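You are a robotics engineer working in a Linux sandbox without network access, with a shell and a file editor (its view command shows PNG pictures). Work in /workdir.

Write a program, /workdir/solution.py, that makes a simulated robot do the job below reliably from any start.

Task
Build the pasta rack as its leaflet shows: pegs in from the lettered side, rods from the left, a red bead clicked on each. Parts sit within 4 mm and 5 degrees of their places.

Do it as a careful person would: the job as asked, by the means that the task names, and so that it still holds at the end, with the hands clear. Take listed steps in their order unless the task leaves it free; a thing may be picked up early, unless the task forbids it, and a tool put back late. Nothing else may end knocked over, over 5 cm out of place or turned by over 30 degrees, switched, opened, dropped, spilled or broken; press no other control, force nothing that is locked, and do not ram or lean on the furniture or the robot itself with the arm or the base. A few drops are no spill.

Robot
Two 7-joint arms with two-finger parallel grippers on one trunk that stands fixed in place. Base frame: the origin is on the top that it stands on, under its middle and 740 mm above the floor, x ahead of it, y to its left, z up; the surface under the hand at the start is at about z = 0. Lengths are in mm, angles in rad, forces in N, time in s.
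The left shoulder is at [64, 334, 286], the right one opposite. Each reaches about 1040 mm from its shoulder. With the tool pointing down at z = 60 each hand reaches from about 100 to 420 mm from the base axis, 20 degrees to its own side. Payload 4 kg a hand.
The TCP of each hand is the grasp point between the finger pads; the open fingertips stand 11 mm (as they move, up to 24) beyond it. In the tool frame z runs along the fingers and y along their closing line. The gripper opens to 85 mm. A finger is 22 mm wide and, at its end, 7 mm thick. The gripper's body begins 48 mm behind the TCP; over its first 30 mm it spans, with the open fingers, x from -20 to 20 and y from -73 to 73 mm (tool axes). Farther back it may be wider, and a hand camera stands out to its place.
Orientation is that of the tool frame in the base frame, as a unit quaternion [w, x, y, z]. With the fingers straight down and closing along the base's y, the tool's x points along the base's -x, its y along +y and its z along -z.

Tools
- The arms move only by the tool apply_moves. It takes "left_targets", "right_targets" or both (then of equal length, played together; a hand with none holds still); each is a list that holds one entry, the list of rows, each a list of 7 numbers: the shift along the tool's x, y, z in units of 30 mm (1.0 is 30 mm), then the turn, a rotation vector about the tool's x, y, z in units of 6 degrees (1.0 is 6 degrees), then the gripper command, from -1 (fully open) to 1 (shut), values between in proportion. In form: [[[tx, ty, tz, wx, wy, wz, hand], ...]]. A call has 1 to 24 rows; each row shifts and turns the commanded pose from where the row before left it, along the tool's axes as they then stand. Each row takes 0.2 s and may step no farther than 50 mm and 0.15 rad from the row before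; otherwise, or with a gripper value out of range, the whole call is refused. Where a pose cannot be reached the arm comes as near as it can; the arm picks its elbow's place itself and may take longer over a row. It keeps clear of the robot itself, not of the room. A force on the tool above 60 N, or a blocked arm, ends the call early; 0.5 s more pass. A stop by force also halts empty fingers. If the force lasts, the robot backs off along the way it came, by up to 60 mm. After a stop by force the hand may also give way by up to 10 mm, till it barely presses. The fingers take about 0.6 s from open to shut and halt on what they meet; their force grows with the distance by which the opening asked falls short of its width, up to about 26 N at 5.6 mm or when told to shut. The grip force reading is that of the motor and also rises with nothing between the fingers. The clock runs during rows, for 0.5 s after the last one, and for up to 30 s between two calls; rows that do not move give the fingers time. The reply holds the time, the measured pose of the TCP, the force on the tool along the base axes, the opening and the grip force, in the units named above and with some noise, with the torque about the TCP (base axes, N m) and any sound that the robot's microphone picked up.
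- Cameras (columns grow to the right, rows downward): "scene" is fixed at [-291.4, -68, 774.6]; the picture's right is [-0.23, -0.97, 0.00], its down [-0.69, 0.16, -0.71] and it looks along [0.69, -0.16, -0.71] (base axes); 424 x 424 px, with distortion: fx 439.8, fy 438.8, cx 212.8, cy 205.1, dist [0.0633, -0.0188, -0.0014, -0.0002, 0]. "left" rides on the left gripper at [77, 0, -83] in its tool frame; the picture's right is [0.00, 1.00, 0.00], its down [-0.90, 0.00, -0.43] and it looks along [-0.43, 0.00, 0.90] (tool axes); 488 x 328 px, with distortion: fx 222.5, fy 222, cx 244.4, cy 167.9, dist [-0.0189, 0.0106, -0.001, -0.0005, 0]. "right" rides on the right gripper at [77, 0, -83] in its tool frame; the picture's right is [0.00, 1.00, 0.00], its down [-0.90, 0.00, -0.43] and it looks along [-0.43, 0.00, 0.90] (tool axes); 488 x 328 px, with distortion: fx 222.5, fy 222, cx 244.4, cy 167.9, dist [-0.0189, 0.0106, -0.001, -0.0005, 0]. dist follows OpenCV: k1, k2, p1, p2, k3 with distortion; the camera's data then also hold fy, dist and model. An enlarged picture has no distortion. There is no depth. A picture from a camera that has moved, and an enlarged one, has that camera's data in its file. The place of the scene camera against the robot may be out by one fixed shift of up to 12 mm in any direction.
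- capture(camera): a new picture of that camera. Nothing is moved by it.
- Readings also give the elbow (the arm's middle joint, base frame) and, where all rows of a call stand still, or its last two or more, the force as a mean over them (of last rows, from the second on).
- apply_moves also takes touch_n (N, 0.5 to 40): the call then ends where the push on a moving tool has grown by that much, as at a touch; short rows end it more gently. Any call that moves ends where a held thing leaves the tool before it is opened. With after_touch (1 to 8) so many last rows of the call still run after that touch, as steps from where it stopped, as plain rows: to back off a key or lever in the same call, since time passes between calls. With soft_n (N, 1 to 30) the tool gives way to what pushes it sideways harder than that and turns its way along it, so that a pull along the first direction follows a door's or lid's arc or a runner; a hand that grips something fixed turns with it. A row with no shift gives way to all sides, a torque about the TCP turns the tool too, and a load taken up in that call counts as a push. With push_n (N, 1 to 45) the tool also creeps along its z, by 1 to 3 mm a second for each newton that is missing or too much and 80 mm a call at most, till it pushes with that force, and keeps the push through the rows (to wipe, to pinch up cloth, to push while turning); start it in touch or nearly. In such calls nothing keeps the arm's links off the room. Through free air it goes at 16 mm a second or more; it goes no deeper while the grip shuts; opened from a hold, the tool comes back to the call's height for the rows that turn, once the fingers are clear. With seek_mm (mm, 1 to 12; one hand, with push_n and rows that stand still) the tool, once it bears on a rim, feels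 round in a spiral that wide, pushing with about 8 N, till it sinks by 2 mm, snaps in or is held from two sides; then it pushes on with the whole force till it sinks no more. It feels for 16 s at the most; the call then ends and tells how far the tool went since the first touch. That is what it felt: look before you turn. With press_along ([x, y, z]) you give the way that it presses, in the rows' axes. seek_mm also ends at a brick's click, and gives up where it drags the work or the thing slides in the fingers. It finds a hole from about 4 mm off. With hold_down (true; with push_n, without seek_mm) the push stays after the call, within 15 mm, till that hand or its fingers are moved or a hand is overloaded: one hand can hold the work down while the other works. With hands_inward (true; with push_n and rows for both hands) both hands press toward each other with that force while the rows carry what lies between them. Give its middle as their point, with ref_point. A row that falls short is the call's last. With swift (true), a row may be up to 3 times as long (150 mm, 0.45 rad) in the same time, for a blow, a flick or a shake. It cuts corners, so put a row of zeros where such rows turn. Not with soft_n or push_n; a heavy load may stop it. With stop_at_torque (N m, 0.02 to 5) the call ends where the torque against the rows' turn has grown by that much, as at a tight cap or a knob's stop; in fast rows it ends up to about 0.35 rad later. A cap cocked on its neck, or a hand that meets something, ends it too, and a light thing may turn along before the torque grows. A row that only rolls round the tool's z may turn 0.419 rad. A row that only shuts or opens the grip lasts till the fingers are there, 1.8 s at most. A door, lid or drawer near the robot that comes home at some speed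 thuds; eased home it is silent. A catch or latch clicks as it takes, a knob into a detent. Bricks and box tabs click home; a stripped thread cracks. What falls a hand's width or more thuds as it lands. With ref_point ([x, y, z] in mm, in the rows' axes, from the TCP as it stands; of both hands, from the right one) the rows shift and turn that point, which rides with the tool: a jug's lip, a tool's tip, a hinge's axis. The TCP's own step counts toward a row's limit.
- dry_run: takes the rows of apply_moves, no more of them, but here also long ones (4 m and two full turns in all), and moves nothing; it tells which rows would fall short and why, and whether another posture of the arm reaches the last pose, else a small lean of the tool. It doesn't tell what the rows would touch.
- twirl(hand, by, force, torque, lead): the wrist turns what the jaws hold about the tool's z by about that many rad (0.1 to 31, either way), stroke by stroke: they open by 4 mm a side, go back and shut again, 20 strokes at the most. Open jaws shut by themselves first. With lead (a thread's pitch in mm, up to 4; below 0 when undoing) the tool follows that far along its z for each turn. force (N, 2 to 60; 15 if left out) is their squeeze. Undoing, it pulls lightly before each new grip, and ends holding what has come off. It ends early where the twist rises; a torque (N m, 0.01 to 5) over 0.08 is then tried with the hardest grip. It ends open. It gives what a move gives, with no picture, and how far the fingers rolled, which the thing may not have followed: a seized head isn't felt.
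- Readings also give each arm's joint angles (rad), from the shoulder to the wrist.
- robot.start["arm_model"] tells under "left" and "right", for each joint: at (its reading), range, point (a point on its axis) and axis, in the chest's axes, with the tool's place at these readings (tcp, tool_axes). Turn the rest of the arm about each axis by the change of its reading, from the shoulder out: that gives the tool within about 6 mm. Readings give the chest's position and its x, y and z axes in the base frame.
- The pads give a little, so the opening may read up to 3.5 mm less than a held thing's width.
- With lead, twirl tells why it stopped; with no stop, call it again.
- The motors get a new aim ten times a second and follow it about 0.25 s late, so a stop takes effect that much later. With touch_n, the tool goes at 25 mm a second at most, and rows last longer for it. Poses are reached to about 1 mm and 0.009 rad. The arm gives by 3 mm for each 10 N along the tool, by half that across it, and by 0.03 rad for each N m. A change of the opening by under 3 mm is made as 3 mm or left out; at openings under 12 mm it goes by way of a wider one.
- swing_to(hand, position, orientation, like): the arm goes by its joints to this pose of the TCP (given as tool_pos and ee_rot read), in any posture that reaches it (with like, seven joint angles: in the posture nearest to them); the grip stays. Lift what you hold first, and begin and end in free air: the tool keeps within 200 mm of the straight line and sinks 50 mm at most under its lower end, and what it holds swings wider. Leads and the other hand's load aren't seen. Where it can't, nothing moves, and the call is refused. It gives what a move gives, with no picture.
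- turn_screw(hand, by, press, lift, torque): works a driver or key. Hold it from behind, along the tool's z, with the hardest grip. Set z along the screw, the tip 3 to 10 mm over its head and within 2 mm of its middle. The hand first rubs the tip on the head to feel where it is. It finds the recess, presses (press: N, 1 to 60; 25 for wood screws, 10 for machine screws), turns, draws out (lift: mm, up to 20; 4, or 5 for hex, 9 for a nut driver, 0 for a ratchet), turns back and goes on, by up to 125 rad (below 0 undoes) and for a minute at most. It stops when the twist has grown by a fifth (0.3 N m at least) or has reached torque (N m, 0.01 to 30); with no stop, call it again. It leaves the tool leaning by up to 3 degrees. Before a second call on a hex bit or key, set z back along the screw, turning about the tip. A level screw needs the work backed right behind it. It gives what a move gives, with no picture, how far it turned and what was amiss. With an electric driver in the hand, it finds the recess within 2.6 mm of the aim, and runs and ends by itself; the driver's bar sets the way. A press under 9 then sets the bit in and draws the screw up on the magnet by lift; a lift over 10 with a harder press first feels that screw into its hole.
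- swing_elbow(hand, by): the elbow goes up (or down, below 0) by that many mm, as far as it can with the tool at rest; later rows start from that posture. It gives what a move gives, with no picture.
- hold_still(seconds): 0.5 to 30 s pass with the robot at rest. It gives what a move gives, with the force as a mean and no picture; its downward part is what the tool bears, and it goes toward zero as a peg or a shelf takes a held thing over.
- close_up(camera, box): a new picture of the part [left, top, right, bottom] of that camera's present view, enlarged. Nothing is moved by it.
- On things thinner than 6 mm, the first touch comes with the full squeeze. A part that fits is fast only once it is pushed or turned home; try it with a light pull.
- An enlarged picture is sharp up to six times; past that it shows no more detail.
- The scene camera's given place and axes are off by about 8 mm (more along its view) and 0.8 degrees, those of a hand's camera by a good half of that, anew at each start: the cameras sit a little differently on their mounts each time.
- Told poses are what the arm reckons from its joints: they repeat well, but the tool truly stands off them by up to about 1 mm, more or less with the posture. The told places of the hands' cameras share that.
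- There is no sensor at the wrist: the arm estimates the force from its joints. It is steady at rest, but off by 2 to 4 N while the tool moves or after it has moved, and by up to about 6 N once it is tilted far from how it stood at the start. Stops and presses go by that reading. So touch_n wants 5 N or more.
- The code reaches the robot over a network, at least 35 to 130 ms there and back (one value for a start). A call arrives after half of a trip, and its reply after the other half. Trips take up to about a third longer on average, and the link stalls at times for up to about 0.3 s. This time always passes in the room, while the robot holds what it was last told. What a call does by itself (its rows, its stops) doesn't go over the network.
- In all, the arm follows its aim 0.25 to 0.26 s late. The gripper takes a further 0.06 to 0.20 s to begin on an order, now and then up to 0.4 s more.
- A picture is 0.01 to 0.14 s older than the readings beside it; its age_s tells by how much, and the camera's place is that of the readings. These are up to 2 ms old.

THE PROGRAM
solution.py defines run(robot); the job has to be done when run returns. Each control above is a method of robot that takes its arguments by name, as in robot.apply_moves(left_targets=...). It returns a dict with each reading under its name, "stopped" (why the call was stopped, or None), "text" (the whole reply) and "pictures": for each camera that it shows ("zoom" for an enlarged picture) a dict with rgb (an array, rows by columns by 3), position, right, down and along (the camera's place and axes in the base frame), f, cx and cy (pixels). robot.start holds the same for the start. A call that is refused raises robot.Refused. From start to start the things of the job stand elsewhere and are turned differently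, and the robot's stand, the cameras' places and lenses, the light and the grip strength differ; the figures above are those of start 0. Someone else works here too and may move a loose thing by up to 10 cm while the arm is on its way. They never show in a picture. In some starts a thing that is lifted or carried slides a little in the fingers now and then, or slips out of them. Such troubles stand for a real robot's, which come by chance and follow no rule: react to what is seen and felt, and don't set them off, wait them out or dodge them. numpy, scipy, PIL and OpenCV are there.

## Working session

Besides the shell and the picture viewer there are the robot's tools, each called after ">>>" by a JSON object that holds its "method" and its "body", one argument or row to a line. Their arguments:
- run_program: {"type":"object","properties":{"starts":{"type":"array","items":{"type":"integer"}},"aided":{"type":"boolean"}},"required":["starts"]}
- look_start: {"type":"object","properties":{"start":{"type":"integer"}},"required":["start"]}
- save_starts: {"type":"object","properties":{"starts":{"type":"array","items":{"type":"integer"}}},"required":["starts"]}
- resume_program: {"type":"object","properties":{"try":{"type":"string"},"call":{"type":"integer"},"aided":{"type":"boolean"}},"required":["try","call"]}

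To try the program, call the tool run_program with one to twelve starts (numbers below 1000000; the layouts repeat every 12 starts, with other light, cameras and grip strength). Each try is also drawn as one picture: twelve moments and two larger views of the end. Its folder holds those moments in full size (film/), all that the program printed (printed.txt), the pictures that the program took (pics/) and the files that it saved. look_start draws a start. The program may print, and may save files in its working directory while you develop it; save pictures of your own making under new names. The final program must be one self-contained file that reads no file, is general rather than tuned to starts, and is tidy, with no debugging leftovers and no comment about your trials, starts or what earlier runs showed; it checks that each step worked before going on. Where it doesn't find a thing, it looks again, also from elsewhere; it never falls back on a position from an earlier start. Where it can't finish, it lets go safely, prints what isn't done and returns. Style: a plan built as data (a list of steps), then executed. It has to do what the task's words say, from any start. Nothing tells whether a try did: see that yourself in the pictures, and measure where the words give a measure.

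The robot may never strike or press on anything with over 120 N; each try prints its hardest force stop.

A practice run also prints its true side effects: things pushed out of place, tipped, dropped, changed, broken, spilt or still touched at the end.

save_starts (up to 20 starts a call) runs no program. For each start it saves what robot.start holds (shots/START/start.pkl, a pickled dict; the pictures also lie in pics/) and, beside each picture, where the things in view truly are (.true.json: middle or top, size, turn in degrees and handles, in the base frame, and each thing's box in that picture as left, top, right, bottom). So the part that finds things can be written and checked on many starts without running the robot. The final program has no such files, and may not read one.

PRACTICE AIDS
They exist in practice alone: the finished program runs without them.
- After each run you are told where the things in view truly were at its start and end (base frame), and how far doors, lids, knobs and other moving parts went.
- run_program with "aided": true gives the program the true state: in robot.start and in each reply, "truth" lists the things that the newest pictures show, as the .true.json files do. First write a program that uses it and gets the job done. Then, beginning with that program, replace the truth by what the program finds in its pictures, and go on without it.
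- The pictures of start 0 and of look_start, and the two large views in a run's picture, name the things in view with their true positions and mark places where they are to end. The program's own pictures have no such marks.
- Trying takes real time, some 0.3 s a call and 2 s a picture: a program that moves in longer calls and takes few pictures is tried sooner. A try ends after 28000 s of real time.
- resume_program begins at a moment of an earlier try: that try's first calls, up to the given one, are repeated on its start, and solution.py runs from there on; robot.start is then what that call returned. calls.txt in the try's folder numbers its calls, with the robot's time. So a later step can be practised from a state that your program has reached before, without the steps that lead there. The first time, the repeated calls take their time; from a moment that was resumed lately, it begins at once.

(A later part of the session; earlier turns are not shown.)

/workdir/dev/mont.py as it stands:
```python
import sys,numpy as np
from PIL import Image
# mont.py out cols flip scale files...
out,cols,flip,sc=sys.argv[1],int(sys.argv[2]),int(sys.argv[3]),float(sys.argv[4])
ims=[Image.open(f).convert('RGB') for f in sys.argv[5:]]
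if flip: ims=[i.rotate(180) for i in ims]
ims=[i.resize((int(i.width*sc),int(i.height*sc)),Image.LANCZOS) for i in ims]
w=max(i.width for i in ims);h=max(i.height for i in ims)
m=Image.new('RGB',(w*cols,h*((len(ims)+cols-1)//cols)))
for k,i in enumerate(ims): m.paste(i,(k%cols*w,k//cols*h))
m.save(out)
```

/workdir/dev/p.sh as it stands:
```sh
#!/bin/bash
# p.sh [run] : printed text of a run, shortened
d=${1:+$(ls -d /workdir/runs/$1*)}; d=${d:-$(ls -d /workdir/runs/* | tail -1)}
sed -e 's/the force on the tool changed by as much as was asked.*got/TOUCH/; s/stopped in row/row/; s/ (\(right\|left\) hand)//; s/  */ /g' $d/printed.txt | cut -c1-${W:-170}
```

```bash
cd /workdir && W=200 dev/p.sh 024 | grep -v "no clear route\|^direct bead" | head -150
```

```text
direct rod 1 left 27 [ 12.42 -4.52 -20.85] [-0.84 0.3 0.45] [-0.43 0.16 -0.89]
#123 measure rod sup 0.99 0.93 n 194 [-0.19 1.65 -0.06 0.04 -0. -0.48] [0.15 0.64 0.29 0.17 0.2 0.08] 
#126 grip t=190.8 pos [257.4 540.9 31.9] F [ 0.1 -0.2 -1.3] M [-0.05, 0.04, 0.08] open 20.0 44.7 | None | []
#128 lifted t=193.4 pos [257.2 540.7 102.6] F [-0.2 0.2 0.9] M [0.19, 0.2, 0.05] open 20.0 43.7 | None | []
#129 held rod sup 0.90 0.85 n 163 [ 0.3 -0.19 0.45 -0.18 -0. -0.35] [0.58 0.19 0.7 0.45 0.18 0.24] 
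watch True [[ 0.56 0.8 0.19]
 [ 0.8 -0.47 -0.37]
 [ -0.21 0.36 -0.91]
 [294.3 -17.9 413. ]]
#133 held rod sup 0.88 0.85 n 163 [-0.02 -0.09 0.13 0.02 -0.01 0.05] [0.59 0.19 0.71 0.45 0.19 0.24] 
#134 before t=203.0 pos [231.2 518.9 277.8] F [ 0. -0.4 -0.6] M [0.11, 0.11, -0.07] open 20.0 44.8 | None | []
#135 measure foot sup 0.92 0.82 n 346 [-0.96 -1.31 -0.03 0. 0.01 -0.12] [0.22 0.3 0.2 0.1 0.1 0.12] 
#136 measure bar sup 0.99 0.98 n 230 [ 0.58 0.28 -0.34 0.69 0.74 0.45] [0.36 0.4 0.55 0.38 0.33 0.24] 
#138 near rod sup 0.97 0.90 n 419 [-0.53 -0.01 0.25 -0.02 -0.03 -0.03] [1.02 0.21 1.12 0.45 0.25 0.24] 
#138 far bar sup 0.97 0.90 n 419 [-1.81 -0.3 -0.54 -0.15 0.12 0.05] [1.01 0.34 0.23 0.42 0.34 0.32] 
off [-35.93 0.26 3.02]
off [-6.41 -0.5 -0.53]
#143 measure bar sup 0.99 0.98 n 233 [ 1.37 -0.11 -0.08 0.02 -0.02 0.03] [0.35 0.39 0.55 0.38 0.33 0.23] 
#144 entered t=210.4 pos [228. 475.7 274.8] F [ 0.8 -0.4 -1.4] M [-0.02, 0.27, -0.16] open 19.6 44.3 | None | []
#145 measure bar sup 0.99 0.98 n 233 [ 0.04 -0.03 -0.02 -0.02 0. -0. ] [0.35 0.39 0.55 0.38 0.33 0.23] 
given 0.03964049775402145
#147 before t=219.6 pos [212.3 287.3 274. ] F [ 0.3 0. -0.1] M [0.13, 0.28, 0.15] open 19.6 45.1 | None | []
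#148 measure foot sup 0.91 0.82 n 354 [ 0.07 -0.02 -0.04 -0. 0.01 -0. ] [0.21 0.31 0.2 0.1 0.1 0.12] 
#149 measure bar sup 0.93 0.89 n 302 [-0.34 0.75 -0.24 0.28 -0.12 0.37] [0.16 0.23 0.47 0.41 0.34 0.14] 
#151 near rod sup 0.96 0.88 n 450 [-0.41 -0.02 0.15 0.02 -0.08 0.05] [1.01 0.22 1.12 0.45 0.25 0.23] 
#151 far bar sup 0.96 0.88 n 450 [-1.02 -0.28 -0.32 0.01 0.09 -0.02] [1.03 0.31 0.24 0.4 0.33 0.22] 
off [-33.67 -2.7 0.07]
off [-5.12 0.34 -0.32]
#155 measure bar sup 0.93 0.88 n 295 [ 1.08 0.23 0.08 -0.02 -0.09 0.02] [0.17 0.23 0.47 0.42 0.34 0.14] 
#156 entered t=225.8 pos [209.5 244.7 273.9] F [-0.1 -0.5 0.7] M [0.32, 0.36, -0.07] open 19.6 44.7 | None | []
#157 measure bar sup 0.93 0.88 n 271 [ 0.05 0.02 0. 0.01 0.01 -0. ] [0.17 0.23 0.48 0.43 0.35 0.15] 
given 0.04120056358282653
#158 home t=228.4 pos [205.6 210.8 273.4] F [-1.3 -1.1 -0.5] M [0.29, 0.13, 0.14] open 19.6 44.5 | None | []
at seat [-1.39 3.66 1.33 0.35 0.03 0.01]
#162 measure rod sup 0.94 0.89 n 120 [ 2.4 -0.06 -0.89 -0.2 0.01 -0.34] [0.49 1.34 1.24 0.6 1. 0.23] 
in foot [-3.03 -0.18 1.42 0.08 0.29 -0.05]
CHECKPOINT done6 162
direct rod 2 left 27 [ 12.42 -4.52 -20.85] [-0.84 0.3 0.45] [-0.43 0.16 -0.89]
#166 measure rod sup 0.99 0.90 n 194 [-0.53 1.05 -0.05 0.04 -0. -0.43] [0.15 0.63 0.29 0.17 0.2 0.08] 
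#169 grip t=243.1 pos [303. 540.5 31.7] F [-0.5 0.9 0.9] M [0.04, 0.07, -0.08] open 20.0 45.0 | None | []
#171 lifted t=245.8 pos [302.7 540.2 102.1] F [ 2.8 0.5 -0.9] M [-0.11, 0.28, -0.22] open 20.0 44.5 | None | []
#172 held rod sup 0.99 0.94 n 163 [ 0.4 -0.25 0.37 -0.23 0.05 -0.45] [0.59 0.18 0.71 0.45 0.18 0.24] 
watch True [[ 0.61 0.78 0.15]
 [ 0.66 -0.39 -0.64]
 [ -0.44 0.49 -0.75]
 [380.6 -60.4 368.4 ]]
#176 held rod sup 0.87 0.84 n 163 [-0.05 -0.03 0.09 0.03 0.02 0.05] [0.59 0.18 0.7 0.45 0.19 0.24] 
#177 before t=255.2 pos [273.9 514.5 274.4] F [ 0.6 -0.6 0. ] M [0.19, 0.22, -0.08] open 20.0 45.0 | None | []
#178 measure foot sup 0.93 0.82 n 504 [-0.45 0.91 -0.04 -0. 0.01 0.07] [0.16 0.29 0.19 0.1 0.1 0.1 ] 
#179 measure bar sup 0.98 0.95 n 250 [ 0.19 -0.19 -0.04 -0.02 -0.01 0.87] [0.52 0.58 0.48 0.23 0.33 0.24] 
#181 near rod sup 0.98 0.93 n 443 [-0.5 -0.02 0.23 -0.01 -0.01 -0.02] [1.03 0.21 1.12 0.45 0.25 0.24] 
#181 far bar sup 0.98 0.93 n 443 [-0.96 0.32 0.45 -0.03 -0.07 0.01] [1.03 0.65 0.2 0.23 0.32 0.28] 
off [-34.58 1.85 0.51]
off [-6.08 -0.33 0.18]
#185 measure bar sup 0.98 0.95 n 249 [ 1.11 -0.11 -0.24 0.04 0.08 -0.02] [0.53 0.57 0.49 0.23 0.33 0.24] 
#186 entered t=261.4 pos [269. 471.7 274.2] F [ 1. 0.1 -0.5] M [0.01, 0.24, 0.14] open 20.0 44.9 | None | []
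#187 measure bar sup 0.98 0.95 n 250 [ 0.03 -0.26 -0.12 0.01 0.02 0.05] [0.53 0.57 0.48 0.23 0.33 0.24] 
given 0.07574040522024461
#189 before t=270.7 pos [256.4 285.8 275.5] F [ 0.7 0.5 -0.2] M [0.08, 0.22, 0.09] open 20.0 45.0 | None | []
#190 measure foot sup 0.93 0.84 n 503 [-0.03 0.05 -0.04 -0. 0.01 0.01] [0.16 0.29 0.19 0.1 0.1 0.1 ] 
#191 measure bar sup 0.94 0.91 n 132 [ 0.59 0.14 0.04 -0.02 0.19 0.25] [0.2 0.51 0.58 0.45 0.39 0.17] 
#193 near rod sup 0.96 0.88 n 271 [-0.24 -0.01 0.14 0.01 0.13 0.02] [1.03 0.21 1.12 0.45 0.25 0.23] 
#193 far bar sup 0.96 0.88 n 271 [-0.71 -0.08 -0.34 0.09 0.17 -0.03] [1.11 0.48 0.22 0.3 0.36 0.24] 
off [-34.87 -0.88 0.71]
off [-5.34 -0.3 -0.26]
#197 measure bar sup 0.95 0.92 n 132 [ 0.67 -0. 0.01 -0.03 -0.01 -0.02] [0.21 0.5 0.58 0.44 0.38 0.17] 
#198 entered t=276.9 pos [254.9 243.4 275.1] F [0.5 5.5 0.9] M [-0.03, 0.11, -0.03] open 19.6 44.6 | None | []
#199 measure bar sup 0.93 0.78 n 104 [7.48 0.14 0.22 0.16 1.12 1.08] [0.24 0.5 0.59 0.45 0.45 0.21] WIDE
given 8.31183084383338
#201 before t=281.0 pos [257.1 286.1 274.9] F [-0.4 0.6 1.2] M [-0.1, 0.03, 0.11] open 19.6 45.2 | None | []
#202 measure foot sup 0.93 0.77 n 510 [-0.3 -0.09 -0.04 -0.01 0.01 0.15] [0.16 0.29 0.19 0.1 0.1 0.1 ] 
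#203 measure bar sup 0.96 0.93 n 132 [-7.48 0.04 -0.15 -0.12 -0.82 -0.8 ] [0.21 0.51 0.59 0.45 0.39 0.17] WIDE
#205 near rod sup 0.95 0.87 n 260 [-0.11 -0.03 0.2 0.06 0.54 0.11] [1.03 0.24 1.12 0.45 0.25 0.24] 
#205 far bar sup 0.95 0.87 n 260 [-0.45 -0.19 -0.08 -0. -0.19 -0.03] [1.08 0.45 0.22 0.3 0.36 0.24] 
off [-35.75 -1.3 -1.64]
off [-5.65 0.61 -0.29]
#210 measure bar sup 0.94 0.89 n 132 [ 0.28 0.08 -0.02 -0.05 -0.1 -0.08] [0.21 0.51 0.58 0.45 0.39 0.17] 
#211 entered t=288.6 pos [253.5 242.2 273.9] F [-1.1 0.8 0.6] M [0.02, 0.1, 0.17] open 19.6 44.3 | None | []
#212 measure bar sup 0.94 0.89 n 125 [-0.1 0.03 -0.01 0. -0.05 -0.02] [0.21 0.52 0.59 0.46 0.39 0.19] WIDE
given -0.11333201311717289
#213 home t=291.4 pos [251.1 208.5 274.5] F [-0.9 -0.7 0.2] M [0.22, -0.06, 0.11] open 19.6 44.8 | None | []
at seat [-0.22 0.72 0.69 -0.05 0.06 -0.12]
#217 measure rod sup 0.88 0.85 n 141 [ 1.23 1.37 -0.54 -0.29 0.02 0.12] [0.49 1.16 1.18 0.56 1. 0.24] 
in foot [-1.75 -0.4 0.08 0.17 0.38 -0.06]
CHECKPOINT done7 217
direct rod 3 left 27 [ 12.42 -4.52 -20.85] [-0.84 0.3 0.45] [-0.43 0.16 -0.89]
#221 measure rod sup 0.98 0.82 n 195 [-0.52 0.9 -0.05 0.04 -0. -0.31] [0.14 0.63 0.29 0.17 0.2 0.08] 
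#224 grip t=305.3 pos [349.1 540.2 31.9] F [-0.3 0.4 1. ] M [0.21, -0.03, 0.12] open 20.0 44.7 | None | []
#226 lifted t=308.0 pos [349. 539.5 101.6] F [ 0. 0.9 -1.1] M [0.02, 0.09, -0.09] open 20.0 45.1 | None | []
#227 held rod sup 0.99 0.93 n 164 [-0.03 -0.24 0.43 -0.03 -0.05 -0.05] [0.58 0.18 0.71 0.45 0.19 0.24] 
watch True [[ 0.92 0.37 0.15]
 [ 0.38 -0.67 -0.64]
 [ -0.14 0.64 -0.75]
 [ 320.2 -105. 369.1 ]]
#231 held rod sup 0.89 0.86 n 164 [-0.16 -0.03 0.22 -0.04 0.04 -0.07] [0.58 0.18 0.71 0.45 0.19 0.24] 
#232 before t=316.8 pos [314.5 512.1 274. ] F [-0.6 2. 2.4] M [0.05, -0.03, 0.19] open 20.0 44.6 | None | []
#233 measure foot sup 0.73 0.53 n 443 [-0.1 -0.39 -0.01 0.02 0.02 0.05] [0.18 0.33 0.19 0.09 0.1 0.09] 
#234 measure bar sup 0.97 0.89 n 299 [-0.41 -0.14 -0.09 0.01 0.1 -0.45] [0.72 0.37 0.44 0.26 0.4 0.41] 
#236 near rod sup 0.96 0.47 n 570 [-0.18 -0.06 -0.11 -0.04 -0. -0.08] [1.15 0.2 1.14 0.45 0.25 0.24] 
#236 far bar sup 0.96 0.47 n 570 [-0.79 -0.37 -0.96 0.03 0.19 -0.05] [1.61 0.54 0.26 0.26 0.39 0.41] 
off [-34.78 2.29 0.13]
off [-5.81 0.11 -0.22]
#239 measure bar sup 0.97 0.90 n 294 [-0.28 -0.03 0.35 -0.16 -0.16 0.26] [0.72 0.39 0.45 0.27 0.41 0.41] 
#240 entered t=322.9 pos [310.4 472. 271.7] F [-1.3 5.1 0.9] M [0.04, 0.01, 0.21] open 20.0 44.9 | None | []
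#241 measure bar sup 0.98 0.85 n 295 [ 6.61 -0.51 -0.28 -0.17 1.3 -0.69] [0.7 0.38 0.45 0.27 0.4 0.4 ] 
given 6.617403531126655
#243 before t=326.2 pos [311.2 507.6 272. ] F [-1.7 0.2 -0.5] M [0.16, -0.07, 0.0] open 20.0 45.2 | None | []
#244 measure foot sup 0.74 0.51 n 432 [-0.05 1.36 -0.06 -0.02 0.01 0.04] [0.18 0.29 0.2 0.1 0.1 0.09] 
#245 measure bar sup 0.95 0.87 n 296 [-4.74 0.58 0.48 0.16 -0.82 -0.24] [0.71 0.39 0.46 0.27 0.41 0.41] 
#247 near rod sup 0.95 0.47 n 592 [-0.25 -0.02 0.21 -0.02 -0.07 -0.05] [1.05 0.2 1.03 0.45 0.22 0.24] 
#247 far bar sup 0.95 0.47 n 592 [-0.85 -0.01 -0.63 0.12 -0.13 -0.23] [1.26 0.45 0.24 0.26 0.39 0.41] 
off [-28.53 -1.24 -0.23]
off [-6.07 0.14 -0.42]
#251 measure bar sup 0.96 0.87 n 295 [ 0.51 -0.05 0.25 -0.12 -0.18 0.24] [0.72 0.4 0.45 0.27 0.41 0.42] 
#252 entered t=333.3 pos [310.4 470.3 271.6] F [-2. 1.1 -1. ] M [-0.09, 0.02, 0.25] open 20.0 45.2 | None | []
#253 measure bar sup 0.97 0.89 n 295 [ 3.46 -0.21 0.05 -0. 0.41 0. ] [0.7 0.38 0.45 0.27 0.4 0.4 ] 
given 3.4610806933494587
#255 before t=342.6 pos [298. 283.5 273. ] F [-1.7 1.5 2.1] M [0.01, -0.01, 0.24] open 20.0 44.3 | None | []
#256 measure foot sup 0.78 0.60 n 452 [ 0.11 -1.54 -0.02 0.02 0.02 -0.04] [0.18 0.3 0.19 0.09 0.1 0.09] 
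#257 measure bar sup 0.90 0.80 n 305 [-0.39 -0.43 0.09 -0.09 0.27 -0.24] [0.22 0.26 0.49 0.33 0.4 0.16] 
#259 near rod sup 0.91 0.79 n 521 [-0.64 0.07 -0.02 0.01 -0.82 0.02] [1.02 0.21 1.11 0.45 0.24 0.23] 
#259 far bar sup 0.91 0.79 n 521 [-0.8 -0.06 0.31 0.13 -0. -0.11] [1.05 0.41 0.24 0.29 0.38 0.21] 
off [-34.68 0.56 3.43]
off [-1.59 0.27 0.24]
#263 measure bar sup 0.90 0.83 n 309 [ 0.82 0.2 -0.05 -0.03 0.11 -0.01] [0.21 0.26 0.49 0.33 0.4 0.15] 
#264 entered t=349.7 pos [297.7 245.6 273.6] F [-0.7 1.1 0.1] M [-0.16, -0.02, 0.13] open 20.0 44.8 | row 4: TOUCH | []
#265 measure bar sup 0.91 0.84 n 294 [ 3.01 -0.02 -0.05 -0.04 0.48 0.1 ] [0.21 0.26 0.5 0.33 0.4 0.15] 
given 3.007114165850165
#267 before t=352.8 pos [300.8 280.3 269.5] F [-1.4 0.8 0.4] M [0.07, -0.15, 0.29] open 20.0 44.0 | None | []
#268 measure foot sup 0.74 0.52 n 435 [-0.11 1.45 -0.06 -0.02 0.01 0.04] [0.18 0.29 0.2 0.1 0.1 0.09] 
#269 measure bar sup 0.91 0.84 n 303 [-1.09 0.05 0.04 0.01 -0.21 -0. ] [0.21 0.26 0.49 0.34 0.4 0.16] 
#271 near rod sup 0.87 0.07 n 524 [-0.12 0.2 -0.22 0.14 -1.28 0.28] [1.19 0.22 1.16 0.45 0.36 0.23] 
#271 far bar sup 0.87 0.07 n 524 [ 0.05 1.03 -0. 0.11 -0.1 0.01] [1.61 0.65 0.26 0.29 0.39 0.21] 
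off [-32.74 2.41 0.01]
off [-3.27 -0.13 1.88]
#276 measure bar sup 0.87 0.76 n 252 [16.76 -0.62 0.03 -0.03 -0.2 -0.27] [0.22 0.26 0.51 0.34 0.42 0.16] WIDE
#277 entered t=360.7 pos [297.3 239.3 268.6] F [ 1.2 12.6 7.3] M [-0.06, 0.24, 0.08] open 20.0 43.9 | None | []
#278 measure bar sup 0.91 0.85 n 173 [10.42 -0.25 0.04 -0.01 -0.15 -0.02] [0.22 0.27 0.52 0.35 0.43 0.16] WIDE
given 10.416860079340026
#280 before t=364.8 pos [296.6 281.7 263.6] F [-0.6 -1. -0.6] M [0.17, -0.07, 0.12] open 19.6 45.0 | None | []
#281 measure foot sup 0.47 0.16 n 392 [ 0.19 0.34 -0.01 -0. -0.01 -0.3 ] [0.2 0.56 0.2 0.1 0.1 0.15] 
#282 measure bar sup 0.90 0.84 n 171 [ 0.23 -0.04 0.03 -0.01 -0.06 -0.06] [0.22 0.26 0.52 0.35 0.44 0.15] 
#284 near rod sup 0.72 0.02 n 370 [-0.1 0.39 -0.19 0.13 -1.28 0.25] [1.19 0.31 1.17 0.46 0.66 0.28] 
#284 far bar sup 0.72 0.02 n 370 [ 0.24 2.4 0.38 0.2 -0.12 -0.02] [1.62 0.83 0.27 0.3 0.41 0.22] 
off [-61.56 -0.77 -0.33]
off [-30.11 -0.62 1.7 ]
#289 measure bar sup 0.95 0.79 n 144 [20.25 -0.62 -0.2 -0.09 1.23 0.15] [0.2 0.3 0.54 0.37 0.44 0.16] WIDE
#290 entered t=372.9 pos [292.5 241.2 263.6] F [-0.3 2.5 2.8] M [0.09, 0.09, 0.18] open 19.6 44.9 | row 5: TOUCH | []
#291 measure bar sup 0.96 0.93 n 133 [12.38 -0.2 0.16 -0.03 -0.58 -0.17] [0.22 0.29 0.52 0.36 0.55 0.14] WIDE
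given 12.383498824405066
```

View /workdir/runs/024_start10/film.png

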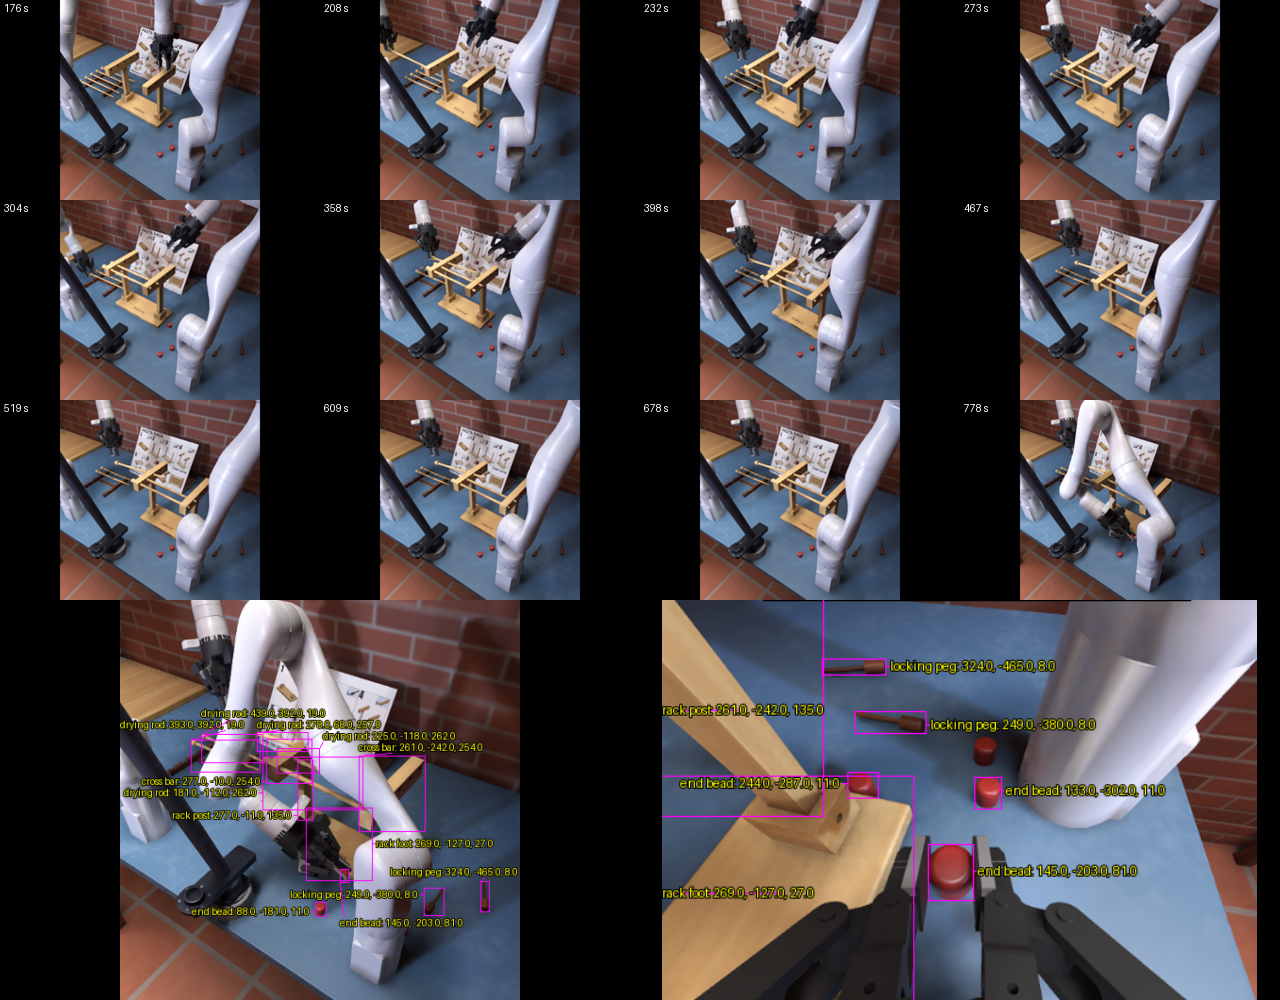

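```bash
cd /workdir/runs/024_start10 && python3 ../../dev/mont.py /tmp/m.png 3 0 0.66 ov_138_near* ov_138_far* ov_193_near* ov_193_far* ov_236_near* ov_236_far* ov_241* ov_253* ov_259_near* ov_259_far* ov_265* ov_271_far*
```

```text
(no output)
```

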